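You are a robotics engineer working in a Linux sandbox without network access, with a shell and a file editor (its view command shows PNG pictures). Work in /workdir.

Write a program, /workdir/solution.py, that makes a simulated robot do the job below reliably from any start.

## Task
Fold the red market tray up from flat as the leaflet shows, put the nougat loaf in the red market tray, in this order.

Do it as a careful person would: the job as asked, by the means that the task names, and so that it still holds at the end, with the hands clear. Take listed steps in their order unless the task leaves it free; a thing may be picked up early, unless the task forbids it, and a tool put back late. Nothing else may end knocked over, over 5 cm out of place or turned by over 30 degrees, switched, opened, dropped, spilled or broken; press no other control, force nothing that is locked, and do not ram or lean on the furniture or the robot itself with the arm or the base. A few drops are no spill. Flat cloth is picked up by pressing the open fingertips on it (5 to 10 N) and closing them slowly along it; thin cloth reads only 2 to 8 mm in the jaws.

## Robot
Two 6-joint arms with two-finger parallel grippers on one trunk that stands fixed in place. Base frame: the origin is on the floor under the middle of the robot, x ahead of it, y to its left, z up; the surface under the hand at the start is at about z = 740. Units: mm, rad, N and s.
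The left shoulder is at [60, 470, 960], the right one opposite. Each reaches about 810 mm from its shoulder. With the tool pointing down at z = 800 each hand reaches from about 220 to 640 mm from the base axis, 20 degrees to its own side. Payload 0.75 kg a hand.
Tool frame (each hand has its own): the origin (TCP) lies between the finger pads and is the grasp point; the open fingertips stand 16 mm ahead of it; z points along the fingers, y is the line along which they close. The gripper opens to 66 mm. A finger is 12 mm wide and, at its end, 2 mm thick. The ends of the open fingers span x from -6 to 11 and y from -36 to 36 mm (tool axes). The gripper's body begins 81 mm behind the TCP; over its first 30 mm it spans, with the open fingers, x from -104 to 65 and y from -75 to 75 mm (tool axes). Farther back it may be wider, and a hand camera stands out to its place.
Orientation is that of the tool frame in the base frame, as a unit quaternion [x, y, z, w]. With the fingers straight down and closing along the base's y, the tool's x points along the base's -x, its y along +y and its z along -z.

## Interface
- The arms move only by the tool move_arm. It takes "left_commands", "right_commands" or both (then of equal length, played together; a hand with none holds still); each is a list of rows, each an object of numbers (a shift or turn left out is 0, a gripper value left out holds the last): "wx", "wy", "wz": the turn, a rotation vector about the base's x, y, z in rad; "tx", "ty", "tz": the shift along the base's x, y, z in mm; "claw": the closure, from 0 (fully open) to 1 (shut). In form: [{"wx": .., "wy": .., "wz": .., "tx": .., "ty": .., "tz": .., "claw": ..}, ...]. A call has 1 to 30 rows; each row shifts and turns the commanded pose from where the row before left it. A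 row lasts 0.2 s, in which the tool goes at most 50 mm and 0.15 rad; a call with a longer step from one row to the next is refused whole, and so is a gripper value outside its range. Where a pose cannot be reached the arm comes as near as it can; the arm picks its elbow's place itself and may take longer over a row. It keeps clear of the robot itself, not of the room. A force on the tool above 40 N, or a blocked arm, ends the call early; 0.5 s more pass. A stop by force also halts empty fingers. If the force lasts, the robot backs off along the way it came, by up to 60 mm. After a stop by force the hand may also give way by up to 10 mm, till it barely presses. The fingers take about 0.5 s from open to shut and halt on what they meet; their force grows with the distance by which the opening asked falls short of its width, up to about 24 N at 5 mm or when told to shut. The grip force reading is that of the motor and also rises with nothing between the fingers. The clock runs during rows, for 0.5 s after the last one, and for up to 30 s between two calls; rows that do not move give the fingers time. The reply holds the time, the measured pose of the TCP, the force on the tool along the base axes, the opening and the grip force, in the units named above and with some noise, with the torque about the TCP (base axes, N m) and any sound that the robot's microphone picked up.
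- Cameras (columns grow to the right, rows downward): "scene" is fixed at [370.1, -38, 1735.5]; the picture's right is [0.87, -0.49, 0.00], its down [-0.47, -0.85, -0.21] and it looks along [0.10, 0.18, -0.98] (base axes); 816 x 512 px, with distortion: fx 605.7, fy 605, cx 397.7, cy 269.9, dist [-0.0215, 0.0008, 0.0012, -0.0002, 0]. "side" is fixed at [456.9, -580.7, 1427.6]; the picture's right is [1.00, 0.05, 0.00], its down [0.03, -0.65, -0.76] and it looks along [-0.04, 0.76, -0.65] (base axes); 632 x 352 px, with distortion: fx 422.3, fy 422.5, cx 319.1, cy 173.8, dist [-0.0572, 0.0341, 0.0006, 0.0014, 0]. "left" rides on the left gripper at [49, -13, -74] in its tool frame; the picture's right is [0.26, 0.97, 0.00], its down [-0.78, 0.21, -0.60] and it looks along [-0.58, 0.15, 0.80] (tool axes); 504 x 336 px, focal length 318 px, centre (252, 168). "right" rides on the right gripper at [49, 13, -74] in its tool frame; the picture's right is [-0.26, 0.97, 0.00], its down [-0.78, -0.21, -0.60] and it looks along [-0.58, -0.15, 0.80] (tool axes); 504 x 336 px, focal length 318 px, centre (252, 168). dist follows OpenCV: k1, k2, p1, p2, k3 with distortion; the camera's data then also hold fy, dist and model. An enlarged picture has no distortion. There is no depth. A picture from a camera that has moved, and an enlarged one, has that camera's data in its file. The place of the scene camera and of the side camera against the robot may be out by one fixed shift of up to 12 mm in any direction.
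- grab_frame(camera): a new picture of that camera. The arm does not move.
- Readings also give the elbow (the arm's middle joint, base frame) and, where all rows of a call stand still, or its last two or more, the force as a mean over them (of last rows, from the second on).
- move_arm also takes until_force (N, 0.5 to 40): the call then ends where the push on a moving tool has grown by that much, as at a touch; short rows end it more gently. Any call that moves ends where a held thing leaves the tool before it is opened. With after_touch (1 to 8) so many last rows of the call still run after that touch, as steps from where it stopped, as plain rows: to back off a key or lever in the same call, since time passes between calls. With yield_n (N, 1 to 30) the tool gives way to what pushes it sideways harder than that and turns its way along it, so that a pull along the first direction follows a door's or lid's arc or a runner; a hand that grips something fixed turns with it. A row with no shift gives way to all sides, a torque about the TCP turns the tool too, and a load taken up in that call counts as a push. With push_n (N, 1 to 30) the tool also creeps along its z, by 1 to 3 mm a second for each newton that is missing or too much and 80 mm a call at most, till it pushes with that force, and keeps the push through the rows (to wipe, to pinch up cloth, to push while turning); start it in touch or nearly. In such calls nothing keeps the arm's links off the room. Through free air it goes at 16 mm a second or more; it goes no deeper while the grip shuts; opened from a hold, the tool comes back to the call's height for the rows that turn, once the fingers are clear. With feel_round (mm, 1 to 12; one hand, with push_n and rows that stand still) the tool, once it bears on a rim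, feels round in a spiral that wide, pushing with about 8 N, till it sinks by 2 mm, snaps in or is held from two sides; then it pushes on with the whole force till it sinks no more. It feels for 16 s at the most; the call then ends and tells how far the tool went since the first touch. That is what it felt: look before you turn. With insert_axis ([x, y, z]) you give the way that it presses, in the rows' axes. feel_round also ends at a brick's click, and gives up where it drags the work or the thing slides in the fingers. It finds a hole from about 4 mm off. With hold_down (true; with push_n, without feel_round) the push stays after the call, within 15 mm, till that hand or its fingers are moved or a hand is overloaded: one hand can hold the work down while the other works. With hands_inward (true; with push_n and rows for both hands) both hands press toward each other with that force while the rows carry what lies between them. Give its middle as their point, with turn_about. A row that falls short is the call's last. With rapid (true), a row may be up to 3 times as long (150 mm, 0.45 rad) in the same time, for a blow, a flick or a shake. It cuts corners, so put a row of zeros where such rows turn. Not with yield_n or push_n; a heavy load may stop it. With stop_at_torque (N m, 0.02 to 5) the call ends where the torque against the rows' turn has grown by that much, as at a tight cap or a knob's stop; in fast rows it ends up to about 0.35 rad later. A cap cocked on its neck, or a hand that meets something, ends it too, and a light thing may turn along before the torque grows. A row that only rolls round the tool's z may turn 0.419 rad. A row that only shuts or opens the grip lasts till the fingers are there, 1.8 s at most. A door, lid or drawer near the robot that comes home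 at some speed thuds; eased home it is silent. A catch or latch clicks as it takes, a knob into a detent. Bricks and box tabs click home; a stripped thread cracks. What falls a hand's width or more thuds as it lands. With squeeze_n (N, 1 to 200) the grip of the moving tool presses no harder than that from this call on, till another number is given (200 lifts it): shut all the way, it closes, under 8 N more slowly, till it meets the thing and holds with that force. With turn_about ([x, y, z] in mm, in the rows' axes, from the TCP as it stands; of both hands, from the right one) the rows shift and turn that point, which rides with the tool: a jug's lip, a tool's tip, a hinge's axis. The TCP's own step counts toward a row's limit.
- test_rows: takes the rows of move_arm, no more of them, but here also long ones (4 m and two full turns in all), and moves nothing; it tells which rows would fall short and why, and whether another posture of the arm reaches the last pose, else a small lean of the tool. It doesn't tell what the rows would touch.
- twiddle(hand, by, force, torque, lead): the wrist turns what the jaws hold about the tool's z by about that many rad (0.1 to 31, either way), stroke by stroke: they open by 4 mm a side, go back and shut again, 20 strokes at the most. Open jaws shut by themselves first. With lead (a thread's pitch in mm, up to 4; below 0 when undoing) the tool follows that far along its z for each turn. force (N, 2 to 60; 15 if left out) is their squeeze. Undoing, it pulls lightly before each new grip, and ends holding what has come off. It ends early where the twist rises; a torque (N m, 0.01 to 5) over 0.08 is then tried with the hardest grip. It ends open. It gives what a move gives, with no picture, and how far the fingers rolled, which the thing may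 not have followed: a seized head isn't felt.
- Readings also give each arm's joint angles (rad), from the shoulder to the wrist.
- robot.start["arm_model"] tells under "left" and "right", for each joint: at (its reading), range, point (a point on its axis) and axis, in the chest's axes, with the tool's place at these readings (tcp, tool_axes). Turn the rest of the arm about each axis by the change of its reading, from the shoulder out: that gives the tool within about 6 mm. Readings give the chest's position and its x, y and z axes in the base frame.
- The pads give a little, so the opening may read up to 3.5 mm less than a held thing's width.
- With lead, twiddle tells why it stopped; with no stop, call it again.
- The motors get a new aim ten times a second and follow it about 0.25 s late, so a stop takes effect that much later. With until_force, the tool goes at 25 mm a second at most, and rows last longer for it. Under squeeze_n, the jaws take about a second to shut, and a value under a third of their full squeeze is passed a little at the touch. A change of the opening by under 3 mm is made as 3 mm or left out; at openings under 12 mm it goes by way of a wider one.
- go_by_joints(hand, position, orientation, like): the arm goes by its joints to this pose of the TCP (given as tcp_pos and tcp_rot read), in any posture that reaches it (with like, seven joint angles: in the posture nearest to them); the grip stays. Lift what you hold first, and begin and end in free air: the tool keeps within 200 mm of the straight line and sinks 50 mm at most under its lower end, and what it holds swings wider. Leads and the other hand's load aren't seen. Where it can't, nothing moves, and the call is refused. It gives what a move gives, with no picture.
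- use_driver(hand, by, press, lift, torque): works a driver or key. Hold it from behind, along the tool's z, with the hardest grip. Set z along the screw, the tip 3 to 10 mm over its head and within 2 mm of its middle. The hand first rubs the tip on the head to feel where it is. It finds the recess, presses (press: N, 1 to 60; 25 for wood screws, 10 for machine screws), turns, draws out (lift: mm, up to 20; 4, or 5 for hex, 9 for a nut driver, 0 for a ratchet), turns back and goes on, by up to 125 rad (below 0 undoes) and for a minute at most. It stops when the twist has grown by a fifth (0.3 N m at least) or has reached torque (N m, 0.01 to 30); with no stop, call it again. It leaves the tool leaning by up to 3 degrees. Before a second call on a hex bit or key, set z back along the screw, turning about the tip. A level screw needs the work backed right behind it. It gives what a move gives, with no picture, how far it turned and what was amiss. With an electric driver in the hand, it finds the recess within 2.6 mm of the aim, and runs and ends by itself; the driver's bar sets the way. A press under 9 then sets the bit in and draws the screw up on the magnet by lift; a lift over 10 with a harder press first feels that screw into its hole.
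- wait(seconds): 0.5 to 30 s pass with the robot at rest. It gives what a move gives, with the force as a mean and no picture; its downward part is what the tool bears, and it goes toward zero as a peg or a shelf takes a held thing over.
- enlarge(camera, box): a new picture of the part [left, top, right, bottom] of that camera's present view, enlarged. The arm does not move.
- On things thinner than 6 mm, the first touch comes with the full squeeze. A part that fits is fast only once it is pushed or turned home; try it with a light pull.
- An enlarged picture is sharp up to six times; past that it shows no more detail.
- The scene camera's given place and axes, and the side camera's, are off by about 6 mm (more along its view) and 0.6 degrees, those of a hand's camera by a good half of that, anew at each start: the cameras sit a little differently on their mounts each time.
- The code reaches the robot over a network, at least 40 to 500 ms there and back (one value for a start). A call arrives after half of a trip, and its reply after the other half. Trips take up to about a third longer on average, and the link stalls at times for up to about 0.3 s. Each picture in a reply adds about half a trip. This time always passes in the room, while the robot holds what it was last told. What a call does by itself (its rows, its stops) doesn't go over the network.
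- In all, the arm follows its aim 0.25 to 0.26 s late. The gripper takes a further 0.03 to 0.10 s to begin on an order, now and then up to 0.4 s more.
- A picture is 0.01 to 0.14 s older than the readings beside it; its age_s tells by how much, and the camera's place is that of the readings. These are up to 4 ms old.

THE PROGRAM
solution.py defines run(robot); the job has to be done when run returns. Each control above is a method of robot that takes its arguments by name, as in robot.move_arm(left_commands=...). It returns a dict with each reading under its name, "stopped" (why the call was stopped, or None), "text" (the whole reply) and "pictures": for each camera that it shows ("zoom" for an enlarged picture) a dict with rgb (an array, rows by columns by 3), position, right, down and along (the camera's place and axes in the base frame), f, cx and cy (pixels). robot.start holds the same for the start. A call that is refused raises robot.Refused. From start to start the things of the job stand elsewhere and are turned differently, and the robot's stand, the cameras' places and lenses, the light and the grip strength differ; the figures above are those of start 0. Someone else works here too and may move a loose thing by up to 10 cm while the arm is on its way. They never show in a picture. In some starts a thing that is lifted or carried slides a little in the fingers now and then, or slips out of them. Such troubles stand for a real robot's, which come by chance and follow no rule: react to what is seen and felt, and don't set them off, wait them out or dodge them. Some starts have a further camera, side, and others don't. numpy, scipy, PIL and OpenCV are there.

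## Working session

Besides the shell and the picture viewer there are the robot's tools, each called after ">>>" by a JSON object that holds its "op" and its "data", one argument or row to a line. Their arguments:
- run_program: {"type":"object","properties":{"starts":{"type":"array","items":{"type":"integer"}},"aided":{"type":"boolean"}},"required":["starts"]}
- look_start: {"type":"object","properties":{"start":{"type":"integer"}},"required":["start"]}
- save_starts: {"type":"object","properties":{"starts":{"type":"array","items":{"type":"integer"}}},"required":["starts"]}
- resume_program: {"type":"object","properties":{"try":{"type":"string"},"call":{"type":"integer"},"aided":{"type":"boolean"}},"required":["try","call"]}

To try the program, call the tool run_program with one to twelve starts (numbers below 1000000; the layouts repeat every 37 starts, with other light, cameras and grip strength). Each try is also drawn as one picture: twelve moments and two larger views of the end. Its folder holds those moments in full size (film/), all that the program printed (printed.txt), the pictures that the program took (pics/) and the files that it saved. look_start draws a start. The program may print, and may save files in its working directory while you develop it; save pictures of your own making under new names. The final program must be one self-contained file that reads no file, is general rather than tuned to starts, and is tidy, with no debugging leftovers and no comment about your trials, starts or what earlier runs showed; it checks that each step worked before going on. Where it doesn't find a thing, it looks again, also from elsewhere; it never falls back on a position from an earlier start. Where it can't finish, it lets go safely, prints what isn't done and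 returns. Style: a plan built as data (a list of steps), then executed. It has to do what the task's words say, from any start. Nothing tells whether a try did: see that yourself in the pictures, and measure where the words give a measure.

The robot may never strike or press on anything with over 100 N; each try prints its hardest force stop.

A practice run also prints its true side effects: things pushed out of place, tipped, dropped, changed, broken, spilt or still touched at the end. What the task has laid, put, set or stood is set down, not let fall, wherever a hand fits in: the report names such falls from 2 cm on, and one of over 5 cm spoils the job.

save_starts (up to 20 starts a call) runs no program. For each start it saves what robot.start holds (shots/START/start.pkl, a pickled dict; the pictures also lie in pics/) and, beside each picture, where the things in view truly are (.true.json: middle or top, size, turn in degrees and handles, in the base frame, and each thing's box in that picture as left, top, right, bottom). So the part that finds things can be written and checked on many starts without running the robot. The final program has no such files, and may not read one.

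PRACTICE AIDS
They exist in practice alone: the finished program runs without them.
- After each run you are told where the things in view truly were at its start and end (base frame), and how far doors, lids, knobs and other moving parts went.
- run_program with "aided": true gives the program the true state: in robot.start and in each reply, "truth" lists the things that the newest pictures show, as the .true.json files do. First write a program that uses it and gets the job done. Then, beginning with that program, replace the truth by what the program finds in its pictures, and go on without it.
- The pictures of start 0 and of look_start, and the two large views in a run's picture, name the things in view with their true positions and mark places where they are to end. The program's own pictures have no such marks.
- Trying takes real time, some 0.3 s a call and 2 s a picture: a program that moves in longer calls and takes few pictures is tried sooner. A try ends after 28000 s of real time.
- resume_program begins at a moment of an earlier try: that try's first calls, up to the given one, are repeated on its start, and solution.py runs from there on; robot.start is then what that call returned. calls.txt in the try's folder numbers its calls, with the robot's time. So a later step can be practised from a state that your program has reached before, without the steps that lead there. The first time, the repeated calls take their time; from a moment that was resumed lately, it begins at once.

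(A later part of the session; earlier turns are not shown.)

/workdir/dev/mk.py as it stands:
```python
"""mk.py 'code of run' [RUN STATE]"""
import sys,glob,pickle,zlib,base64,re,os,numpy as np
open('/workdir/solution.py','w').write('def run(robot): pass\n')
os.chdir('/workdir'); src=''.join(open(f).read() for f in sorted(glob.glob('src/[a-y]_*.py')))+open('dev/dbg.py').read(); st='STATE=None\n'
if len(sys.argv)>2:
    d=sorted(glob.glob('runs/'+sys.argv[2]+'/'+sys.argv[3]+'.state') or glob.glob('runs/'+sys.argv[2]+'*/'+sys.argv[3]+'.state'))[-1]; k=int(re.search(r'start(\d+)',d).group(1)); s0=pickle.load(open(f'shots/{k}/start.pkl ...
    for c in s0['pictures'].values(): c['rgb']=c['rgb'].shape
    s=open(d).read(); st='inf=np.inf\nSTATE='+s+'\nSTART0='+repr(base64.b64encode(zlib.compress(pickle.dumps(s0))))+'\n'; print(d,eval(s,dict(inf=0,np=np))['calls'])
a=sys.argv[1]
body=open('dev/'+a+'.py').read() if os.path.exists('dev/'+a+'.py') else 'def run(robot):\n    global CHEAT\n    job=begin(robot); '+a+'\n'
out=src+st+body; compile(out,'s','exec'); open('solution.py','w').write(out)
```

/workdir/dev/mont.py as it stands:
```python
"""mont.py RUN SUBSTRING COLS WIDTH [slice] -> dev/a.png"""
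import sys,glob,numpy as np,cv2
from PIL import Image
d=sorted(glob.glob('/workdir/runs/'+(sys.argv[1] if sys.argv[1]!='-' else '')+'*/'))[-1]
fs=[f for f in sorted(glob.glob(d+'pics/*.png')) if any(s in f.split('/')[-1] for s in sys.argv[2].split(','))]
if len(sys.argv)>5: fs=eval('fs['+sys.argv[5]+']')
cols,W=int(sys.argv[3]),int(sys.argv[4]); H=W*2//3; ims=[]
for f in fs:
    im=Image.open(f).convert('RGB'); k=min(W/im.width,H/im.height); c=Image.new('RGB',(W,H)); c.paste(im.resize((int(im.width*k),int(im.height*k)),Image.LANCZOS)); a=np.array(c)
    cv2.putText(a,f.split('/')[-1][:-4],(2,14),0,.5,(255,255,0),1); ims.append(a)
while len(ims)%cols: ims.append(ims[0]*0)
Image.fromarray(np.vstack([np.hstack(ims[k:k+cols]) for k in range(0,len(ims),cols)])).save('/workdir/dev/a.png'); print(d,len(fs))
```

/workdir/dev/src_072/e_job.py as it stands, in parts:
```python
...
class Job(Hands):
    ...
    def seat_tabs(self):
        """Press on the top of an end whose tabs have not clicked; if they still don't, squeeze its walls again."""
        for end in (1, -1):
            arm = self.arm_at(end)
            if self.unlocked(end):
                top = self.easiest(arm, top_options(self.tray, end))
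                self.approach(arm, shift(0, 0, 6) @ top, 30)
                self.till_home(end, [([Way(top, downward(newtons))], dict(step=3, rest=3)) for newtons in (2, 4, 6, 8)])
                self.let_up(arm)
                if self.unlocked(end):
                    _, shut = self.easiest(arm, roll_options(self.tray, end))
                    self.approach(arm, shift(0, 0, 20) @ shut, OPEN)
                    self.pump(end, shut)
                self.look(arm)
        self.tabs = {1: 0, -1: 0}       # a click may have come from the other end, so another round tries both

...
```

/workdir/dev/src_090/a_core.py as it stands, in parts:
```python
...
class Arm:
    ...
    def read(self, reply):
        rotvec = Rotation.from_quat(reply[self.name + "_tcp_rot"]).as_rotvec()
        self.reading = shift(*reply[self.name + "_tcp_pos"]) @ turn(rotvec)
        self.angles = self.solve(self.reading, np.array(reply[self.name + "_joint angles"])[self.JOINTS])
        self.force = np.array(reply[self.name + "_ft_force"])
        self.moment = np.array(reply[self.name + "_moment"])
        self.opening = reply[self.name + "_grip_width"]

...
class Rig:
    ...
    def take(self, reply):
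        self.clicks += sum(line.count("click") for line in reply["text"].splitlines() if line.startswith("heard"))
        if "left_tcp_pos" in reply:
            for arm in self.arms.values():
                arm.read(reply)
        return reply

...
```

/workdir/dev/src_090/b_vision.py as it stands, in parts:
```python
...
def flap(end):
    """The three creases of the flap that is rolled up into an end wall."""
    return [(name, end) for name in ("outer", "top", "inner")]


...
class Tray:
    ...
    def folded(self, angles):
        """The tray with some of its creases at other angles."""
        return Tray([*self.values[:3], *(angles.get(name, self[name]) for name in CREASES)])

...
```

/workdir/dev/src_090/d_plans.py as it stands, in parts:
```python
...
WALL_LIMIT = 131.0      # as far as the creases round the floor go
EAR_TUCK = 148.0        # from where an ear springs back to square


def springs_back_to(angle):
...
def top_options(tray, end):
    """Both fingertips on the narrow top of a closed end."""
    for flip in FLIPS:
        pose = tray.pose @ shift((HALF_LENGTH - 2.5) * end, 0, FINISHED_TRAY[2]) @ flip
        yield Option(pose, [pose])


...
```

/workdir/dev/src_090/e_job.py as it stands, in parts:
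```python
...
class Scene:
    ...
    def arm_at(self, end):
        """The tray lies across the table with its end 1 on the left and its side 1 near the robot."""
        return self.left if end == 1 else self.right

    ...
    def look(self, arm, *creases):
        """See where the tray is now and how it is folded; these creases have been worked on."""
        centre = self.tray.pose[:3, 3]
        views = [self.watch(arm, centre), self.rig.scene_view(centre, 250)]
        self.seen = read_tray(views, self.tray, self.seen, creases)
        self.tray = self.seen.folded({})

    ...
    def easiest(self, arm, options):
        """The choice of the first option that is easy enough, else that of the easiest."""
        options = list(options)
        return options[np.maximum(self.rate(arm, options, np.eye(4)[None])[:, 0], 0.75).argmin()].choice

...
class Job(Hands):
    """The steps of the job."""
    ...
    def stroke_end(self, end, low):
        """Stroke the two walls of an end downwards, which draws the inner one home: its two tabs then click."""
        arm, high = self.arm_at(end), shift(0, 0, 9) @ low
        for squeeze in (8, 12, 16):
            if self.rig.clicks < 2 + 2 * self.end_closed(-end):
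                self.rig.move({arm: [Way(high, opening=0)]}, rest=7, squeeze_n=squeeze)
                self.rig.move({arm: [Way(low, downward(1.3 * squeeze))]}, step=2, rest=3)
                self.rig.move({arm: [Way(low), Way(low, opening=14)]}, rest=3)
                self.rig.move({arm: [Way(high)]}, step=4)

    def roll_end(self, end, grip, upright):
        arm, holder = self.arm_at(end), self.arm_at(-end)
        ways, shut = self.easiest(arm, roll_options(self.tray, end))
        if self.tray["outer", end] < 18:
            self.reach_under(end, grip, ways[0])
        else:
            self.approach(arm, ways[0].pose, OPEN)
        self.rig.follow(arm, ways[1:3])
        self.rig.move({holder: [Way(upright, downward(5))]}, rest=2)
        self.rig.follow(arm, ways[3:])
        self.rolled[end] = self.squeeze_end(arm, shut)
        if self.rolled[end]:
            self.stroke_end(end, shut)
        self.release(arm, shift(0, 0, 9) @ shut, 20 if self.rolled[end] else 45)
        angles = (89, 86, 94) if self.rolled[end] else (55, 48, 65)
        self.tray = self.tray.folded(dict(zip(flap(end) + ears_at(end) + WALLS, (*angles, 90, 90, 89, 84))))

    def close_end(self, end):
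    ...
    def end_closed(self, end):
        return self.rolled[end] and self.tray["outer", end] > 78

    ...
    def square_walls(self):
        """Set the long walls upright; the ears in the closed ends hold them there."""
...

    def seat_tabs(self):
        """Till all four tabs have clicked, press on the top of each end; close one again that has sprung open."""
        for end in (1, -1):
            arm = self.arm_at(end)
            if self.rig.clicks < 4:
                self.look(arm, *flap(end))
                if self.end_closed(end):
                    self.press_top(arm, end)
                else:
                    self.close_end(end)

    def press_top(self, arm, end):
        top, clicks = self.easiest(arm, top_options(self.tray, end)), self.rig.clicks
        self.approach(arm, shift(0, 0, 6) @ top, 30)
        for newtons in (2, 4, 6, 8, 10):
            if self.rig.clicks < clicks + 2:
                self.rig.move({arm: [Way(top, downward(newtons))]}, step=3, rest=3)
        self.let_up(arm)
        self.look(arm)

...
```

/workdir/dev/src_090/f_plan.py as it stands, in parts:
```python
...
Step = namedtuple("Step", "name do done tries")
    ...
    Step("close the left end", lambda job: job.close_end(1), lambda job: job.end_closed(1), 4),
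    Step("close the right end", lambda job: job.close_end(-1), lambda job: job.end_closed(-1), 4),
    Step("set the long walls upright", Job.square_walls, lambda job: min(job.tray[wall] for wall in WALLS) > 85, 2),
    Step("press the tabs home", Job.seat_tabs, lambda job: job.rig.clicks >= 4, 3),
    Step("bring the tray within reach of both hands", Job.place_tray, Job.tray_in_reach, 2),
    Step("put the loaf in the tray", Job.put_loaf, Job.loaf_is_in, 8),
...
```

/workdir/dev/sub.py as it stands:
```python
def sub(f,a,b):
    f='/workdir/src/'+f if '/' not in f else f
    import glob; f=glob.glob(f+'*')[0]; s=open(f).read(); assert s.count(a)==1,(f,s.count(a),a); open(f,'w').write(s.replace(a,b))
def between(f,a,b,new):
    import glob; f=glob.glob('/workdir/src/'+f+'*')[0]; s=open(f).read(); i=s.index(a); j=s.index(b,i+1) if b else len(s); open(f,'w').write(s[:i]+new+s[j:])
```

```bash
cd /workdir && sed -n '/^class Rig/,$p' src/c_room.py src/a_core.py | head -260; grep -n "^class\|^def" src/a_core.py src/b_vision.py src/c_room.py | cut -c1-100 | paste - - | column -t -s$'\t' | head -50
```

```text
class Rig:
    """Both arms and the cameras."""

    def __init__(self, robot):
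        self.robot = robot
        self.arms = {name: Arm(name, robot.start) for name in HANDS}
        self.left, self.right = self.arms.values()
        self.room = Room()
        self.scene_error = np.zeros(6)
        self.clicks = 0

    def take(self, reply):
        self.clicks += sum(line.count("click") for line in reply["text"].splitlines() if line.startswith("heard"))
        if "left_tcp_pos" in reply:
            for arm in self.arms.values():
                arm.read(reply)
        return reply

    def move(self, paths, point=TIP, step=30, rest=0, free=False, **options):
        """Lead the arms along their ways. A free move touches nothing, so it shows what the command is off by."""
        rows = {}
        for arm, ways in paths.items():
            if free:
                arm.aim = arm.tool
            rows[arm] = arm.plan(ways, np.asarray(point, float), step)
        count = max(map(len, rows.values())) + rest + free
        for first in range(0, count, 30):
            commands = {arm.name + "_commands": [arm.row(*planned[min(i, len(planned) - 1)])
                                                 for i in range(first, min(count, first + 30))]
                        for arm, planned in rows.items()}
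            if self.take(self.robot.move_arm(**commands, **options))["stopped"]:
                for arm in self.arms.values():          # a stop resets the commands of both arms
                    arm.command, arm.aim = arm.reading, arm.tool
                return False
        if free:
            for arm in paths:
                miss = difference(arm.tool, arm.aim)
                far = np.linalg.norm(miss[:3]) > 8 or np.linalg.norm(miss[3:]) > 0.04
                arm.command = displaced(arm.command, miss * (1 if far else 0.7))
        return True

    def wait(self, seconds):
        self.take(self.robot.wait(seconds=seconds))

    def follow(self, arm, ways, within=3.0):
        """Lead the fingertips along ways that meet resistance, making up for the arm's give."""
        bias = np.zeros(6)
        for way in ways:
            for _ in range(3):
                if self.move({arm: [way._replace(pose=displaced(way.pose, bias))]}, step=15):
                    miss = difference(way.pose, arm.tips)
                    bias = np.clip(bias + 0.6 * miss, -GIVE, GIVE)
                    if np.linalg.norm(miss[:3]) < within:
                        break

    def travel(self, goals, opening=None, **options):
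        """Take the fingertips to these poses joint by joint, high over everything on the table."""
        paths = {}
        for arm, goal in goals.items():
            start, end = arm.angles + arm.zero, arm.posture(goal @ shift(*-TIP))
            count = int(np.abs(end - start) @ vec(7, 7, 6, 5, 5, 5)) + 2
            between = [arm.forward(angles)[0] @ shift(*TIP) for angles in np.linspace(start, end, count)[1:-1]]
            poses = [self.aloft(pose) for pose in (arm.tips, *between, goal)] + [goal]
            paths[arm] = [Way(poses[0])] + [Way(pose, opening=opening) for pose in poses[1:]]
        return self.move(paths, step=40, free=True, **options)

    def aloft(self, pose):
        """The pose of the fingertips, raised till the hand is clear of everything."""
        for rise in np.arange(0, 200, 10) + max(0, TABLE + ALOFT - pose[2, 3]):
            raised = shift(0, 0, rise) @ pose
            body = carry(raised, BODY - TIP)
            if self.room.clearance(body).min() > 25 and body[:, 2].min() > TABLE + ALOFT:
                break
        return raised

    def hand_view(self, arm):
        picture = self.take(self.robot.grab_frame(camera=arm.name))["pictures"][arm.name]
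        return View(picture, arm.tool @ arm.mount)

    def scene_view(self, centre=None, radius=None):
        """The whole scene without distortion, or the part of it round a place."""
        camera = self.robot.start["pictures"]["scene"]
        height, width = camera["rgb"].shape[:2]
        box = [0, 0, width, height]
        if centre is not None:
            x, y, z = carry(inverse(camera_pose(camera)), centre)
            half = min(radius * camera["f"] / z, height / 2) * vec(width / height, 1)
            middle = np.clip(vec(camera["cx"], camera["cy"]) + camera["f"] * vec(x, y) / z,
                             half, vec(width, height) - half)
            box = [int(v) for v in (*(middle - half), *(middle + half))]
        picture = self.take(self.robot.enlarge(camera="scene", box=box))["pictures"]["zoom"]
        return View(picture, displaced(camera_pose(picture), self.scene_error))
bash: column: command not found
```

```bash
cd /workdir && python3 - <<'E'
import numpy as np
s=eval(open('runs/092_start2012/s6.state').read(),dict(inf=np.inf,np=np))
s['calls']=350; s['clicks']=0
open('runs/090_start2012/x6.state','w').write(repr(s))
E
python3 dev/mk.py 'job.look(job.left); log(st(true_tray(job))); job.press_top(job.left,1); log(st(true_tray(job)),job.rig.clicks)' 090_start2012 x6
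```

```text
runs/090_start2012/x6.state 350
```

>>> {"op": "resume_program", "data": {
  "try": "090_start2012",
  "call": 350,
  "aided": true
}}

```text
start 2012: the program ran to its end; ended at 1036 s after 16 calls; force stops 0; side effects: none; picture: runs/093_start2012/film.png
truly, at the start (base frame, mm): red market tray middle [383.0, 44.0, 741.0], turned 89.0 degrees; nougat loaf middle [412.0, -231.0, 757.0], turned 118.0 degrees; red market tray inside top [379.0, 44.0, 742.0], turned 89.0 degrees; red market tray right back ear middle [312.0, 157.0, 741.0], turned to 0.0 degrees (shut 90.0, open 0.0); red market tray right outer wall middle [386.0, 159.0, 741.0], turned to 0.0 degrees (shut 90.0, open 0.0); red market tray back wall middle [307.0, 46.0, 741.0], turned to -0.0 degrees (shut 90.0, open 0.0); red market tray right wall top middle [386.0, 185.0, 741.0], turned to -0.0 degrees (shut 90.0, open 0.0); red market tray right inner wall middle [387.0, 210.0, 741.0], turned to -0.0 degrees (shut 90.0, open 0.0); red market tray right front ear middle [459.0, 153.0, 741.0], turned to 0.0 degrees (shut 90.0, open 0.0); red market tray front wall middle [458.0, 43.0, 741.0], turned to -0.0 degrees (shut 90.0, open 0.0); red market tray left back ear middle [306.0, -64.0, 741.0], turned to 0.0 degrees (shut 90.0, open 0.0); red market tray left outer wall middle [380.0, -70.0, 741.0], turned to 0.0 degrees (shut 90.0, open 0.0); red market tray left inner wall middle [379.0, -121.0, 741.0], turned to -0.0 degrees (shut 90.0, open 0.0); red market tray left wall top middle [379.0, -96.0, 741.0], turned to -0.0 degrees (shut 90.0, open 0.0); red market tray left front ear middle [454.0, -68.0, 741.0], turned to -0.0 degrees (shut 90.0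, open 0.0); leaflet middle [686.0, -11.0, 873.0], turned -94.0 degrees
truly, at the end (base frame, mm): red market tray middle [409.0, 91.0, 741.0], turned 90.0 degrees; nougat loaf middle [546.0, -262.0, 757.0], turned 180.0 degrees; red market tray inside top [405.0, 91.0, 742.0], turned 90.0 degrees; red market tray right wall top middle [409.0, 179.0, 788.0], turned to 88.6 degrees (shut 90.0, open 0.0); red market tray left inner wall middle [408.0, -75.0, 742.0], turned to -0.0 degrees (shut 90.0, open 0.0); red market tray right back ear middle [378.0, 179.0, 764.0], turned to 89.4 degrees (shut 90.0, open 0.0); red market tray right outer wall middle [409.0, 182.0, 765.0], turned to 89.4 degrees (shut 90.0, open 0.0); red market tray left wall top middle [409.0, -50.0, 741.0], turned to 0.6 degrees (shut 90.0, open 0.0); red market tray right inner wall middle [409.0, 177.0, 765.0], turned to 90.8 degrees (shut 90.0, open 0.0); red market tray left back ear middle [377.0, -1.0, 764.0], turned to 81.4 degrees (shut 90.0, open 0.0); red market tray right front ear middle [440.0, 179.0, 764.0], turned to 89.4 degrees (shut 90.0, open 0.0); red market tray left front ear middle [440.0, 0.0, 764.0], turned to 84.2 degrees (shut 90.0, open 0.0); red market tray left outer wall middle [409.0, -24.0, 741.0], turned to 0.5 degrees (shut 90.0, open 0.0); red market tray back wall middle [356.0, 91.0, 765.0], turned to 86.8 degrees (shut 90.0, open 0.0); red market tray front wall middle [462.0, 90.0, 765.0], turned to 86.8 degrees (shut 90.0, open 0.0); leaflet middle [686.0, -11.0, 873.0], turned -94.0 degrees
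truly, parts that move: red market tray right back ear turns from 90 (shut) to 0 (open) degrees: 0 at the start, 0 to 143.4 on the way, 89.4 at the end; red market tray right outer wall turns from 90 (shut) to 0 (open) degrees: 0 at the start, -6 to 90.6 on the way, 89.4 at the end; red market tray back wall turns from 90 (shut) to 0 (open) degrees: -0 at the start, -0.2 to 130.2 on the way, 86.8 at the end; red market tray right wall top turns from 90 (shut) to 0 (open) degrees: -0 at the start, -0 to 88.8 on the way, 88.6 at the end; red market tray right inner wall turns from 90 (shut) to 0 (open) degrees: -0 at the start, -0.2 to 120.4 on the way, 90.8 at the end; red market tray right front ear turns from 90 (shut) to 0 (open) degrees: 0 at the start, 0 to 145.3 on the way, 89.4 at the end; red market tray front wall turns from 90 (shut) to 0 (open) degrees: -0 at the start, -0 to 131.4 on the way, 86.8 at the end; red market tray left back ear turns from 90 (shut) to 0 (open) degrees: 0 at the start, -1.4 to 140.8 on the way, 81.4 at the end
```

```bash
cd /workdir && dev/G 093 1 170
```

```text
LOOK 353 @407,92/90 w+=92 e++=90 e-+=85 w-=85 e+-=90 e--=86 o+=89 t+=68 i+=94
 off [0.4 0.1 0.2] e-++3 t+-12 i+-5
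@406,92/89 w+=91 e++=90 e-+=81 w-=83 e+-=90 e--=84 o+=90 t+=80 i+=99
 * press_top left option 0 strain 0.42
 358 press_top<module> l e[1,2,1] F[1,-1,7] w29.7 | w+=83
 359 press_top<module> l e[1,2,0] F[2,3,8] w29.9 | t+=84 i+=96
 360 press_top<module> l e[1,2,0] F[0,0,10] w29.9 | t+=87 i+=92
 TEXT 361 heard: click, click
 361 press_top<module> l e[0,2,0] F[1,3,13] w30.1 | w+=87 w-=87 t+=89 i+=91
 362 let_up l e[1,2,-1] F[0,0,-3] w30.1 | 
LOOK 366 @407,92/90 w+=89 e++=90 e-+=85 w-=88 e+-=90 e--=87 o+=88 t+=68 i+=94
 off [ 0.3 -0.1 0.2] e-++3 t+-21 i++3
@406,92/89 w+=87 e++=89 e-+=81 w-=87 e+-=89 e--=84 o+=89 t+=89 i+=91 2
```

```bash
cd /workdir && sed -n '/STEP 1 /,/STEP 2 /p' runs/092_start2012/log.txt | cut -c1-170; grep SURVEY runs/092_start2012/log.txt | cut -c1-250; cat runs/090_start2009/printed.txt; python3 dev/mont.py 090_start2009 right,zoom 4 400 -12:
```

```text
#### STEP 1 move the loaf out of the way
 * slide_loaf right option 5 strain 0.69
   48 travel<reach_for_loaf  r e[0,0,0] r[0,0,0] F[1,-1,2] w66.1 | @380,45/88 loaf360,-243,757/120 t0
   49 reach_for_loaf<reach_for_loaf  r e[0,1,-2] r[0,0,0] F[5,-5,-3] w66.1 | 
   51 travel<park  l e[0,0,2] r[-1,0,0] F[0,-4,-1] w66.1 r e[0,-1,1] r[0,0,0] F[1,-5,-1] w66.1 | 
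LOAF [ 354.5 -242.   119.5] off [-5.5  1.  -0.5] z 757.0 tilt 0
 * slide_loaf right option 5 strain 0.69
   53 travel<reach_for_loaf  r e[1,-1,-1] r[0,0,0] F[1,0,2] w66.1 | 
   54 reach_for_loaf<reach_for_loaf  r e[0,1,-1] r[0,0,0] F[4,-4,-3] w66.1 | 
   56 reach_for_loaf<reach_for_loaf  r e[0,1,1] r[0,0,0] F[0,0,2] w66.1 | 
   57 grip_loaf<reach_for_loaf  r e[-3,1,-1] r[0,0,0] F[0,0,2] w46.6 | loaf357,-245,757/118 t0
SEEN [ 357.  -244.   -61.5] expected [ 354.5 -242.   -60.5]
   58 slide_loaf<move_loaf  r e[0,0,0] r[0,0,0] F[-3,6,-2] w45.5 | loaf545,-263,757/180 t0
   59 leave_loaf<slide_loaf  r e[0,0,-3] r[0,0,-1] F[0,0,-4] w61.6 | 
   61 travel<park  l e[0,-1,-2] r[1,0,0] F[1,2,0] w66.1 r e[0,-1,1] r[0,0,0] F[1,-5,0] w65.5 | 
LOAF [ 540.5 -263.5   -1. ] off [-4.5 -0.5 -1. ] z 757.0 tilt 0
## saved s1 call 62 real 135 sim 199
#### STEP 2 raise the first long wall
SURVEY @391,44/89  [ 7.6 -0.1 -0.2] {'near_edge': 216.0, 'leaflet': array([590., -13.,   1.]), 'loaf': array([ 418.5, -230.5,  117.5]), 'tray': None} misfit inf
SURVEY @380,45/88  [-2.6  0.7 -0.6] {'near_edge': 204.0, 'leaflet': array([580., -11.,  -3.]), 'loaf': array([ 407.5, -230.5,  117.5]), 'tray': None} misfit 0.8029528934910475
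put the loaf in the tray: missed the loaf
The tray is folded and the loaf lies in it.
/workdir/runs/090_start2009/ 12
```

View /workdir/dev/a.png

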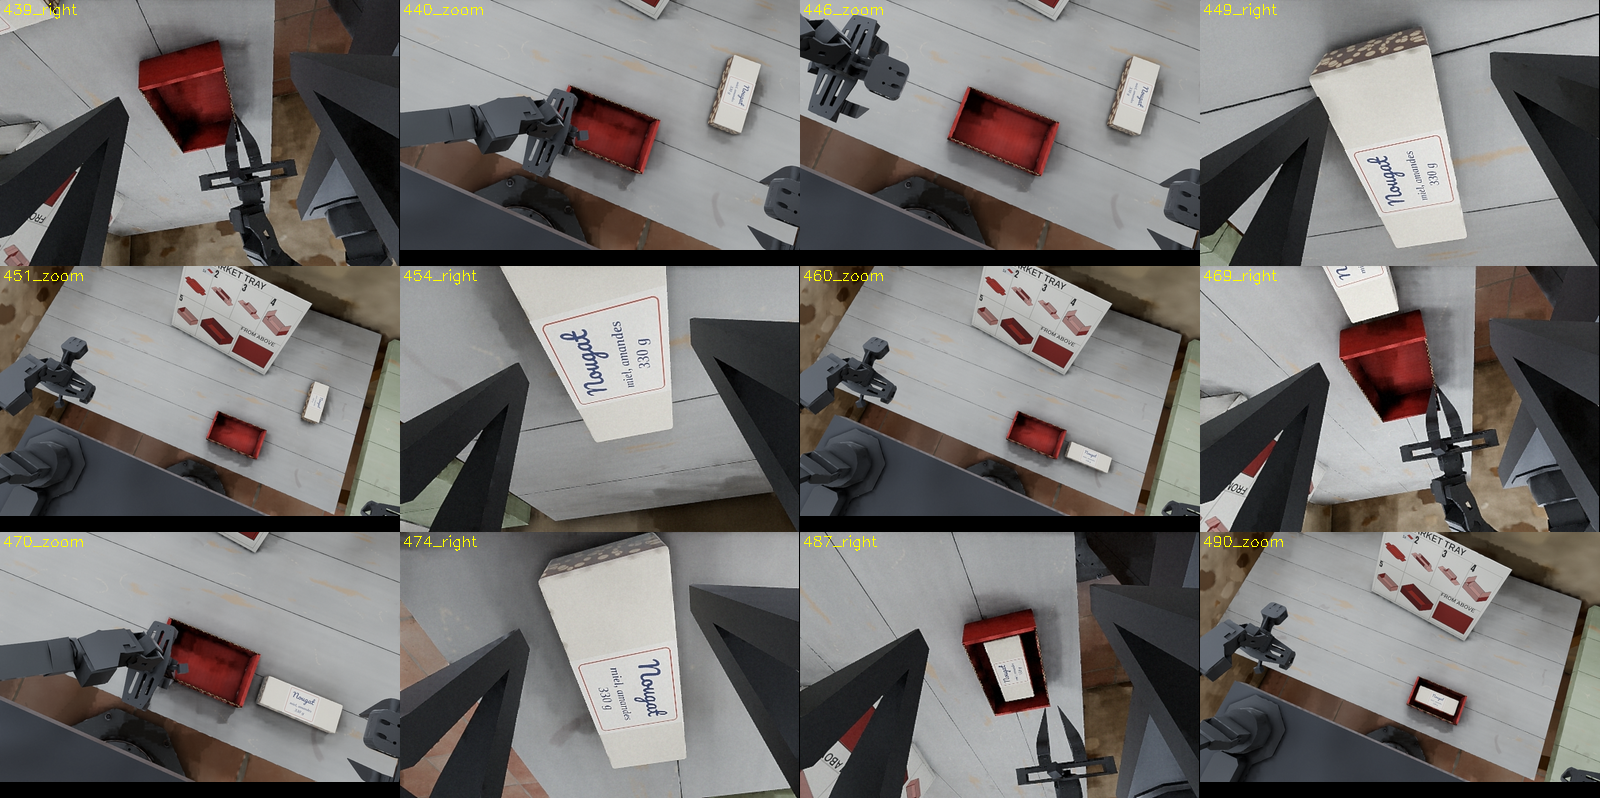

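```bash
cd /workdir && python3 - <<'E'
exec(open('dev/sub.py').read())
between('e_','    def seat_tabs(self):','    def press_top(self','''    def tabs_home(self, end):
        """Each end has two tabs, which click as they take."""
        return self.rig.clicks >= 2 + 2 * self.rolled[-end]

    def seat_tabs(self, end):
        """Press on the top of an end, or close it again if it has sprung open; a leaning wall can keep the tabs out."""
        arm = self.arm_at(end)
        self.look(arm, *flap(end))
        if not self.end_closed(end):
            return self.close_end(end)
        self.press_top(arm, end)
        if not self.tabs_home(end):
            self.square_walls()

''')
sub('e_','''        top, clicks = self.easiest(arm, top_options(self.tray, end)), self.rig.clicks
''','''        top = self.easiest(arm, top_options(self.tray, end))
''')
sub('e_','''            if self.rig.clicks < clicks + 2:
''','''            if not self.tabs_home(end):
''')
sub('e_','''            if self.rig.clicks < 2 + 2 * self.end_closed(-end):
''','''            if not self.tabs_home(end):
''')
sub('f_','''    Step("close the right end",''','''    Step("press the left tabs home", lambda job: job.seat_tabs(1), lambda job: job.tabs_home(1), 4),
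    Step("close the right end",''')
sub('f_','''    Step("set the long walls upright",''','''    Step("press the right tabs home", lambda job: job.seat_tabs(-1), lambda job: job.tabs_home(-1), 4),
    Step("set the long walls upright",''')
sub('f_','''    Step("press the tabs home", Job.seat_tabs, lambda job: job.rig.clicks >= 4, 3),
''','')
E
diff -r src dev/src_090; awk 'length>120' src/*.py; python3 dev/mk.py 'play(job,7)' 090_start2012 x6
```

```text
diff -r src/e_job.py dev/src_090/e_job.py
430c430
<             if not self.tabs_home(end):
---
>             if self.rig.clicks < 2 + 2 * self.end_closed(-end):
542,554c542,551
<     def tabs_home(self, end):
<         """Each end has two tabs, which click as they take."""
<         return self.rig.clicks >= 2 + 2 * self.rolled[-end]
< 
<     def seat_tabs(self, end):
<         """Press on the top of an end, or close it again if it has sprung open; a leaning wall can keep the tabs out."""
<         arm = self.arm_at(end)
<         self.look(arm, *flap(end))
<         if not self.end_closed(end):
<             return self.close_end(end)
<         self.press_top(arm, end)
<         if not self.tabs_home(end):
<             self.square_walls()
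---
>     def seat_tabs(self):
>         """Till all four tabs have clicked, press on the top of each end; close one again that has sprung open."""
>         for end in (1, -1):
>             arm = self.arm_at(end)
>             if self.rig.clicks < 4:
>                 self.look(arm, *flap(end))
>                 if self.end_closed(end):
>                     self.press_top(arm, end)
>                 else:
>                     self.close_end(end)
557c554
<         top = self.easiest(arm, top_options(self.tray, end))
---
>         top, clicks = self.easiest(arm, top_options(self.tray, end)), self.rig.clicks
560c557
<             if not self.tabs_home(end):
---
>             if self.rig.clicks < clicks + 2:
diff -r src/f_plan.py dev/src_090/f_plan.py
15d14
<     Step("press the left tabs home", lambda job: job.seat_tabs(1), lambda job: job.tabs_home(1), 4),
17d15
<     Step("press the right tabs home", lambda job: job.seat_tabs(-1), lambda job: job.tabs_home(-1), 4),
18a17
>     Step("press the tabs home", Job.seat_tabs, lambda job: job.rig.clicks >= 4, 3),
runs/090_start2012/x6.state 350
```

>>> {"op": "resume_program", "data": {
  "try": "090_start2012",
  "call": 350,
  "aided": true
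}}

```text
start 2012: the program ran to its end; ended at 1340 s after 142 calls; force stops 0; side effects: none; picture: runs/094_start2012/film.png
truly, at the start (base frame, mm): red market tray middle [383.0, 44.0, 741.0], turned 89.0 degrees; nougat loaf middle [412.0, -231.0, 757.0], turned 118.0 degrees; red market tray inside top [379.0, 44.0, 742.0], turned 89.0 degrees; red market tray right back ear middle [312.0, 157.0, 741.0], turned to 0.0 degrees (shut 90.0, open 0.0); red market tray right outer wall middle [386.0, 159.0, 741.0], turned to 0.0 degrees (shut 90.0, open 0.0); red market tray back wall middle [307.0, 46.0, 741.0], turned to -0.0 degrees (shut 90.0, open 0.0); red market tray right wall top middle [386.0, 185.0, 741.0], turned to -0.0 degrees (shut 90.0, open 0.0); red market tray right inner wall middle [387.0, 210.0, 741.0], turned to -0.0 degrees (shut 90.0, open 0.0); red market tray right front ear middle [459.0, 153.0, 741.0], turned to 0.0 degrees (shut 90.0, open 0.0); red market tray front wall middle [458.0, 43.0, 741.0], turned to -0.0 degrees (shut 90.0, open 0.0); red market tray left back ear middle [306.0, -64.0, 741.0], turned to 0.0 degrees (shut 90.0, open 0.0); red market tray left outer wall middle [380.0, -70.0, 741.0], turned to 0.0 degrees (shut 90.0, open 0.0); red market tray left inner wall middle [379.0, -121.0, 741.0], turned to -0.0 degrees (shut 90.0, open 0.0); red market tray left wall top middle [379.0, -96.0, 741.0], turned to -0.0 degrees (shut 90.0, open 0.0); red market tray left front ear middle [454.0, -68.0, 741.0], turned to -0.0 degrees (shut 90.0, open 0.0); leaflet middle [686.0, -11.0, 873.0], turned -94.0 degrees
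truly, at the end (base frame, mm): red market tray middle [398.0, -23.0, 741.0], turned 89.0 degrees; nougat loaf middle [397.0, -20.0, 759.0], turned 89.0 degrees; red market tray inside top [394.0, -23.0, 742.0], turned 89.0 degrees; red market tray left wall top middle [396.0, -112.0, 788.0], turned to 88.5 degrees (shut 90.0, open 0.0); red market tray left back ear middle [367.0, -111.0, 763.0], turned to 89.5 degrees (shut 90.0, open 0.0); red market tray left outer wall middle [396.0, -114.0, 765.0], turned to 89.4 degrees (shut 90.0, open 0.0); red market tray left inner wall middle [396.0, -109.0, 765.0], turned to 91.6 degrees (shut 90.0, open 0.0); red market tray left front ear middle [426.0, -112.0, 763.0], turned to 89.4 degrees (shut 90.0, open 0.0); red market tray right wall top middle [400.0, 66.0, 788.0], turned to 87.4 degrees (shut 90.0, open 0.0); red market tray right outer wall middle [400.0, 68.0, 765.0], turned to 89.4 degrees (shut 90.0, open 0.0); red market tray right inner wall middle [400.0, 63.0, 765.0], turned to 91.7 degrees (shut 90.0, open 0.0)
truly, parts that move: red market tray right back ear turns from 90 (shut) to 0 (open) degrees: 0 at the start, 0 to 90.4 on the way, 89.4 at the end; red market tray right outer wall turns from 90 (shut) to 0 (open) degrees: 0 at the start, 0 to 90 on the way, 89.4 at the end; red market tray back wall turns from 90 (shut) to 0 (open) degrees: -0 at the start, -0 to 91.6 on the way, 90.7 at the end; red market tray right wall top turns from 90 (shut) to 0 (open) degrees: -0 at the start, -0 to 88.6 on the way, 87.4 at the end; red market tray right inner wall turns from 90 (shut) to 0 (open) degrees: -0 at the start, -0 to 99.3 on the way, 91.7 at the end; red market tray right front ear turns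 from 90 (shut) to 0 (open) degrees: 0 at the start, 0 to 90.7 on the way, 89.4 at the end; red market tray front wall turns from 90 (shut) to 0 (open) degrees: -0 at the start, -0 to 89.5 on the way, 89.2 at the end; red market tray left back ear turns from 90 (shut) to 0 (open) degrees: 0 at the start, 0 to 97.4 on the way, 89.5 at the end
finished @398,-20/89 w+=93 e++=87 e-+=89 w-=91 e+-=90 e--=90 o+=88 t+=56 i+=95 o-=90 t-=82 i-=94
```

```bash
cd /workdir && dev/S 094; python3 - <<'E'
exec(open('dev/sub.py').read())
sub('e_','''        """Press on the top of an end, or close it again if it has sprung open; a leaning wall can keep the tabs out."""
        arm = self.arm_at(end)
''','''        """Press on the top of an end and, if that won't do, square the walls; close it again if it has sprung open."""
        arm, self.seen = self.arm_at(end), self.tray.folded(dict(zip(flap(end), SPRUNG_END)))
''')
sub('e_','''else (55, 48, 65)''','''else SPRUNG_END''')
sub('d_','''EAR_TUCK = 148.0        # from where an ear springs back to square
''','''EAR_TUCK = 148.0        # from where an ear springs back to square
SPRUNG_END = 55, 48, 65     # the creases of an end that has been rolled over and has come up again
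''')
import numpy as np
s=eval(open('runs/092_start2012/s6.state').read(),dict(inf=np.inf,np=np))
s['calls']=359; s['clicks']=0; s['tray'][:3]=[378,-52,90]
open('runs/090_start2012/x7.state','w').write(repr(s))
E
awk 'length>120' src/*.py; python3 dev/mk.py 'play(job,7)' 090_start2012 x7
```

```text
094_start2012 [7] press C2 
  [8] to(392,-15,90) crease roll C2 [9] [10] [11] [12] slide
runs/090_start2012/x7.state 359
```

>>> {"op": "resume_program", "data": {
  "try": "090_start2012",
  "call": 359,
  "aided": true
}}

```text
start 2012: the program ran to its end; ended at 1490 s after 225 calls; force stops 0; side effects: none; picture: runs/095_start2012/film.png
truly, at the start (base frame, mm): red market tray middle [383.0, 44.0, 741.0], turned 89.0 degrees; nougat loaf middle [412.0, -231.0, 757.0], turned 118.0 degrees; red market tray inside top [379.0, 44.0, 742.0], turned 89.0 degrees; red market tray right back ear middle [312.0, 157.0, 741.0], turned to 0.0 degrees (shut 90.0, open 0.0); red market tray right outer wall middle [386.0, 159.0, 741.0], turned to 0.0 degrees (shut 90.0, open 0.0); red market tray back wall middle [307.0, 46.0, 741.0], turned to -0.0 degrees (shut 90.0, open 0.0); red market tray right wall top middle [386.0, 185.0, 741.0], turned to -0.0 degrees (shut 90.0, open 0.0); red market tray right inner wall middle [387.0, 210.0, 741.0], turned to -0.0 degrees (shut 90.0, open 0.0); red market tray right front ear middle [459.0, 153.0, 741.0], turned to 0.0 degrees (shut 90.0, open 0.0); red market tray front wall middle [458.0, 43.0, 741.0], turned to -0.0 degrees (shut 90.0, open 0.0); red market tray left back ear middle [306.0, -64.0, 741.0], turned to 0.0 degrees (shut 90.0, open 0.0); red market tray left outer wall middle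 [380.0, -70.0, 741.0], turned to 0.0 degrees (shut 90.0, open 0.0); red market tray left inner wall middle [379.0, -121.0, 741.0], turned to -0.0 degrees (shut 90.0, open 0.0); red market tray left wall top middle [379.0, -96.0, 741.0], turned to -0.0 degrees (shut 90.0, open 0.0); red market tray left front ear middle [454.0, -68.0, 741.0], turned to -0.0 degrees (shut 90.0, open 0.0); leaflet middle [686.0, -11.0, 873.0], turned -94.0 degrees
truly, at the end (base frame, mm): red market tray middle [420.0, 49.0, 741.0], turned 87.0 degrees; nougat loaf middle [546.0, -262.0, 757.0], turned 180.0 degrees; red market tray inside top [416.0, 50.0, 742.0], turned 87.0 degrees; red market tray right wall top middle [426.0, 169.0, 780.0], turned to 31.0 degrees (shut 90.0, open 0.0); red market tray right inner wall middle [425.0, 148.0, 792.0], turned to 74.6 degrees (shut 90.0, open 0.0); red market tray left inner wall middle [412.0, -116.0, 742.0], turned to -0.1 degrees (shut 90.0, open 0.0); red market tray left wall top middle [413.0, -91.0, 741.0], turned to 0.4 degrees (shut 90.0, open 0.0); red market tray left back ear middle [380.0, -41.0, 768.0], turned to 80.9 degrees (shut 90.0, open 0.0); red market tray right back ear middle [389.0, 142.0, 768.0], turned to 83.4 degrees (shut 90.0, open 0.0); red market tray left front ear middle [451.0, -43.0, 767.0], turned to 83.5 degrees (shut 90.0, open 0.0); red market tray right outer wall middle [425.0, 155.0, 760.0], turned to 51.9 degrees (shut 90.0, open 0.0); red market tray left outer wall middle [414.0, -65.0, 741.0], turned to 0.5 degrees (shut 90.0, open 0.0); red market tray right front ear middle [460.0, 138.0, 767.0], turned to 84.2 degrees (shut 90.0, open 0.0); red market tray back wall middle [362.0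, 52.0, 764.0], turned to 76.0 degrees (shut 90.0, open 0.0); red market tray front wall middle [478.0, 47.0, 764.0], turned to 76.5 degrees (shut 90.0, open 0.0); leaflet middle [686.0, -11.0, 873.0], turned -94.0 degrees
truly, parts that move: red market tray right back ear turns from 90 (shut) to 0 (open) degrees: 0 at the start, 0 to 111.1 on the way, 83.4 at the end; red market tray right outer wall turns from 90 (shut) to 0 (open) degrees: 0 at the start, 0 to 91.2 on the way, 51.9 at the end; red market tray back wall turns from 90 (shut) to 0 (open) degrees: -0 at the start, -0 to 92 on the way, 76 at the end; red market tray right wall top turns from 90 (shut) to 0 (open) degrees: -0 at the start, -0 to 79.7 on the way, 31 at the end; red market tray right inner wall turns from 90 (shut) to 0 (open) degrees: -0 at the start, -0 to 125.4 on the way, 74.6 at the end; red market tray right front ear turns from 90 (shut) to 0 (open) degrees: 0 at the start, 0 to 109.1 on the way, 84.2 at the end; red market tray front wall turns from 90 (shut) to 0 (open) degrees: -0 at the start, -0 to 83 on the way, 76.5 at the end; red market tray left back ear turns from 90 (shut) to 0 (open) degrees: 0 at the start, 0 to 81.4 on the way, 80.9 at the end
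FAILED press the left tabs home
```

```bash
cd /workdir && dev/S 095; dev/G 095 1 150 | head -120
```

```text
095_start2012 [7] {off  w++16} to(406,55,90) {off  w++15} roll roll roll roll Traceback (most recent call last):
#### STEP 7 press the left tabs home
LOOK 362 @380,-50/90 w+=92 e++=90 e-+=85 w-=79 e+-=90 e--=86 o+=51 t+=52 i+=73
 off [0.4 0.4 0.3] w++16 e+++6 e-++3 e+-+6 t++6 i++6
 * to [406. 55. 90.]
 * move_tray left option 4 strain 0.58
 366 shut l e[0,1,0] F[6,3,2] w1.1 | w+=92 e++=88
 367 slide l e[-2,0,0] F[-6,-5,-1] w1.1 | @405,51/89
 368 release l e[-1,2,-2] F[-4,-5,-4] w38.0 | w+=76 e++=83
LOOK 371 @405,52/89 w+=91 e++=90 e-+=85 w-=78 e+-=90 e--=85 o+=50 t+=49 i+=72
 off [0.8 0.8 0. ] w++15 e+++6 e-++3 e+-+6 i++5
 * hold right option 0 strain 0.57
 376 shut r e[0,1,-1] F[-2,1,2] w1.1 | w+=92 e++=88 o+=49
 377 hold r e[0,0,-1] F[-2,2,10] w1.1 | 
LOOK 380 @405,52/89 w+=91 e++=90 e-+=85 w-=77 e+-=90 e--=85 o+=50 t+=47 i+=71
 off [0.1 1.5 0.5] e-++3 e+-+6 i++5
## saved roll380 call 380 real 43 sim 1067
 * roll_end left option 1 strain 0.45
 384 f l e[0,0,0] F[0,0,-3] w66.1 | 
 385 f l e[1,1,-1] F[1,1,-4] w66.1 | o+=56
 386 roll_end r e[0,0,-1] F[4,-2,11] w1.1 | 
 387 f l e[1,1,-1] F[1,0,-3] w66.1 | o+=66 i+=64
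 388 f l e[2,0,-1] F[4,4,3] w66.1 | o+=76 t+=44
 389 f l e[2,-1,0] F[3,4,2] w66.1 | e+-=88 o+=87
 390 f l e[1,-1,0] F[0,-1,2] w42.1 | @406,49/87 o+=84
 391 f l e[0,0,-1] F[0,1,-2] w39.2 | e+-=98 t+=42
 392 f l e[-3,-1,5] F[5,6,9] w32.9 | e++=100 w-=78 e+-=109 o+=91 t+=26 i+=83
 393 f l e[-5,-1,8] F[-1,-1,11] w32.9 | e++=107
 394 f l e[-8,-1,10] F[-1,0,12] w33.1 | e++=111 t+=25 i+=88
 TEXT 395 stopped in row 3 (left hand): the held thing left the tool; the commanded pose is now the measured one
 395 f l e[0,0,0] F[3,1,1] w19.3 | @408,48/86 e++=94 e+-=91 t+=28 i+=109
 396 f l e[-7,-2,9] F[-1,-1,2] w28.4 | e++=89 e+-=89 o+=88 t+=42 i+=97
 397 f l e[-9,-1,9] F[3,4,2] w23.8 | @407,49/88 t+=45 i+=107
 398 f l e[-11,-1,11] F[-2,-1,4] w16.4 | t+=48 i+=114
 399 f l e[-12,1,11] F[-4,-3,0] w16.0 | 
 400 f l e[-12,1,10] F[-7,-4,-1] w15.8 | t+=50
 401 squeeze_end l e[-7,0,4] F[-5,-7,-4] w13.9 | w-=80 tilt1
 402 squeeze_end l e[-4,-1,4] F[-3,-3,-1] w5.6 | o+=90 t+=56 i+=124 tilt1
 403 stroke_end l e[-4,-1,5] F[-2,-4,1] w5.6 | tilt1
 404 stroke_end l e[-4,0,4] F[-1,-2,10] w5.8 | w-=82
 405 stroke_end l e[-6,2,4] F[1,1,1] w13.9 | i+=115
 406 stroke_end l e[-6,3,4] F[-2,-2,-4] w14.0 | @405,50/89 t+=53
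 407 stroke_end l e[-3,1,5] F[-1,-2,0] w5.6 | t+=57 i+=123
 408 stroke_end l e[-3,2,1] F[-1,-2,15] w5.6 | t+=61 i+=118
 409 stroke_end l e[-5,3,1] F[-2,-2,0] w13.7 | t+=59 i+=114
 410 stroke_end l e[-5,4,2] F[-2,0,-4] w13.9 | t+=55
 411 stroke_end l e[-4,2,3] F[-2,-3,0] w5.6 | t+=58 i+=122
 412 stroke_end l e[-3,4,-2] F[-2,-3,16] w5.8 | t+=62 i+=118
 413 stroke_end l e[-4,5,-1] F[2,3,-1] w13.7 | t+=59 i+=115
 414 stroke_end l e[-6,3,4] F[-3,-2,-4] w13.9 | t+=54 i+=113
 415 release l e[-7,1,5] F[-1,0,-4] w19.8 | e++=88 w-=77 e+-=85 o+=52 t+=31 i+=74
LOOK 418 @407,50/89 w+=91 e++=90 e-+=85 w-=78 e+-=90 e--=85 o+=52 t+=41 i+=65
 off [0.2 0. 0.6] e-++3 e+-+6 t++10 i+-8
 419 release r e[4,-4,8] F[5,-4,-3] w25.9 | w+=76 e++=83
LOOK 423 @405,51/89 w+=77 e++=90 e-+=85 w-=78 e+-=90 e--=85 o+=51 t+=41 i+=64
 off [0.8 0.1 0. ] e+++7 e-++3 e+-+6 t++10 i+-9
LOOK 426 @405,50/90 w+=77 e++=90 e-+=85 w-=78 e+-=90 e--=85 o+=51 t+=42 i+=62
 off [ 0.6 -0.8 0.1] e+++6 e-++3 e+-+6 t++11 i+-11
 * hold right option 0 strain 0.80
 431 shut r e[2,1,0] F[-3,3,2] w1.1 | @403,51/89 w+=84
 432 hold r e[1,1,0] F[-1,2,7] w1.1 | 
LOOK 435 @404,51/89 w+=84 e++=90 e-+=85 w-=77 e+-=90 e--=85 o+=51 t+=42 i+=62
 off [0.5 0.1 0. ] e+++7 e-++3 e+-+6 t++11 i+-11
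## saved roll435 call 435 real 142 sim 1179
 * roll_end left option 1 strain 0.47
 439 f l e[0,1,-2] F[0,0,-4] w65.7 | 
 440 f l e[1,0,-2] F[1,0,-4] w65.9 | o+=59
 441 roll_end r e[1,1,0] F[-2,3,8] w1.1 | w+=90 e++=88
 442 f l e[2,0,-2] F[1,0,-3] w65.9 | o+=67
 443 f l e[2,0,-3] F[1,0,-4] w65.9 | o+=68
 444 f l e[2,0,-3] F[1,1,-3] w65.9 | e+-=86 o+=79
 445 f l e[2,-2,-2] F[3,4,2] w65.9 | e++=90 e+-=92 o+=90
 446 f l e[1,-3,-2] F[0,-1,2] w41.9 | @407,48/87 e+-=89 o+=87
 447 f l e[2,0,-3] F[0,-1,-3] w39.1 | e+-=87 o+=82 t+=34 i+=76
 448 f l e[1,-1,-2] F[2,2,2] w34.0 | o+=86 i+=89
 449 f l e[-1,0,-1] F[3,5,1] w28.1 | e+-=89 o+=88 t+=41 i+=96
 450 f l e[-3,0,1] F[3,5,3] w23.4 | t+=39 i+=109
 451 f l e[-4,1,2] F[-2,0,3] w23.4 | 
 TEXT 452 stopped in row 1 (left hand): the held thing left the tool; the commanded pose is now the measured one
 452 f l e[0,0,0] F[1,2,0] w16.6 | t+=46 i+=115
 453 f l e[-5,1,4] F[-1,-1,2] w16.7 | 
 454 f l e[-6,1,6] F[2,4,2] w16.4 | w-=78
 TEXT 455 stopped in row 2 (left hand): the held thing left the tool; the commanded pose is now the measured one
 455 squeeze_end l e[0,0,0] F[1,1,0] w14.8 | i+=118
 456 squeeze_end l e[-2,0,6] F[1,1,1] w5.8 | w-=80 o+=90 t+=54 i+=125
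 457 stroke_end l e[-2,0,6] F[1,1,0] w5.8 | 
 458 stroke_end l e[-3,-1,4] F[-3,-2,9] w5.8 | t+=57 i+=123
 459 stroke_end l e[-2,-1,3] F[-1,0,1] w13.9 | i+=119
 460 stroke_end l e[-2,0,2] F[-3,-2,-4] w14.0 | @408,49/89 t+=54
 461 stroke_end l e[-2,-1,5] F[-2,-3,0] w5.6 | t+=56 i+=124
 462 stroke_end l e[-1,1,1] F[-2,0,13] w5.8 | w-=82 t+=62 i+=118
 463 stroke_end l e[-1,1,1] F[2,2,0] w13.7 | t+=59 i+=116
 464 stroke_end l e[-1,2,2] F[-1,1,-4] w13.9 | t+=56 i+=119
 465 stroke_end l e[-1,1,3] F[-1,0,0] w5.6 | i+=123
 466 stroke_end l e[-1,2,0] F[-4,-3,16] w5.6 | t+=62 i+=118
 467 stroke_end l e[-1,2,0] F[1,2,0] w13.7 | t+=59 i+=116
 468 stroke_end l e[-1,1,2] F[-1,1,-5] w13.7 | @407,51/89 t+=56 i+=118
 469 release l e[-3,-4,5] F[-1,1,-3] w19.6 | e++=88 w-=77 e+-=84 o+=52 t+=31 i+=75 tilt1
LOOK 472 @409,49/89 w+=98 e++=90 e-+=85 w-=78 e+-=90 e--=85 o+=52 t+=41 i+=65
 off [ 1.6 -1.8 -0.2] w++8 e-++3 e+-+6 t++10 i+-9
 473 release r e[5,-3,7] F[6,-4,-3] w25.9 | @409,51/88 w+=76 e++=83
LOOK 477 @410,52/89 w+=77 e++=90 e-+=84 w-=78 e+-=90 e--=85 o+=50 t+=41 i+=65
 off [0.6 1.1 0.1] e+++6 e-++3 e+-+6 t++10 i+-9
LOOK 480 @410,51/89 w+=77 e++=90 e-+=84 w-=78 e+-=90 e--=85 o+=50 t+=43 i+=61
 off [ 0.6 -0.1 0.1] e+++6 e-++3 e+-+6 t++12 i+-13
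 * hold right option 0 strain 0.79
 485 shut r e[0,1,1] F[-4,4,2] w1.1 | w+=84
 486 hold r e[-1,1,1] F[-5,2,6] w1.1 | 
LOOK 489 @409,49/88 w+=84 e++=90 e-+=84 w-=77 e+-=90 e--=85 o+=51 t+=43 i+=61
 off [-0.1 -0.4 -0.1] e+++6 e-++3 e+-+6 t++12 i+-13
## saved roll489 call 489 real 239 sim 1291
 * roll_end left option 1 strain 0.43
 493 f l e[1,1,-2] F[0,0,-4] w66.1 | 
 494 f l e[1,1,-2] F[0,-1,-4] w66.1 | o+=60
 495 roll_end r e[-1,1,1] F[-2,2,7] w1.1 | w+=90 e++=88 o+=62
 496 f l e[2,0,-2] F[0,1,-4] w66.1 | o+=67
 497 f l e[3,1,-3] F[1,-1,-3] w66.1 | o+=77
 498 f l e[2,0,-2] F[4,5,2] w66.1 | e++=90 e+-=90 o+=90
 499 f l e[1,-1,0] F[0,-2,2] w42.1 | @411,47/86 e+-=88 o+=86
 500 f l e[2,0,0] F[1,1,-4] w39.2 | o+=82
 501 f l e[0,-1,1] F[3,4,2] w34.4 | o+=86 i+=89
```

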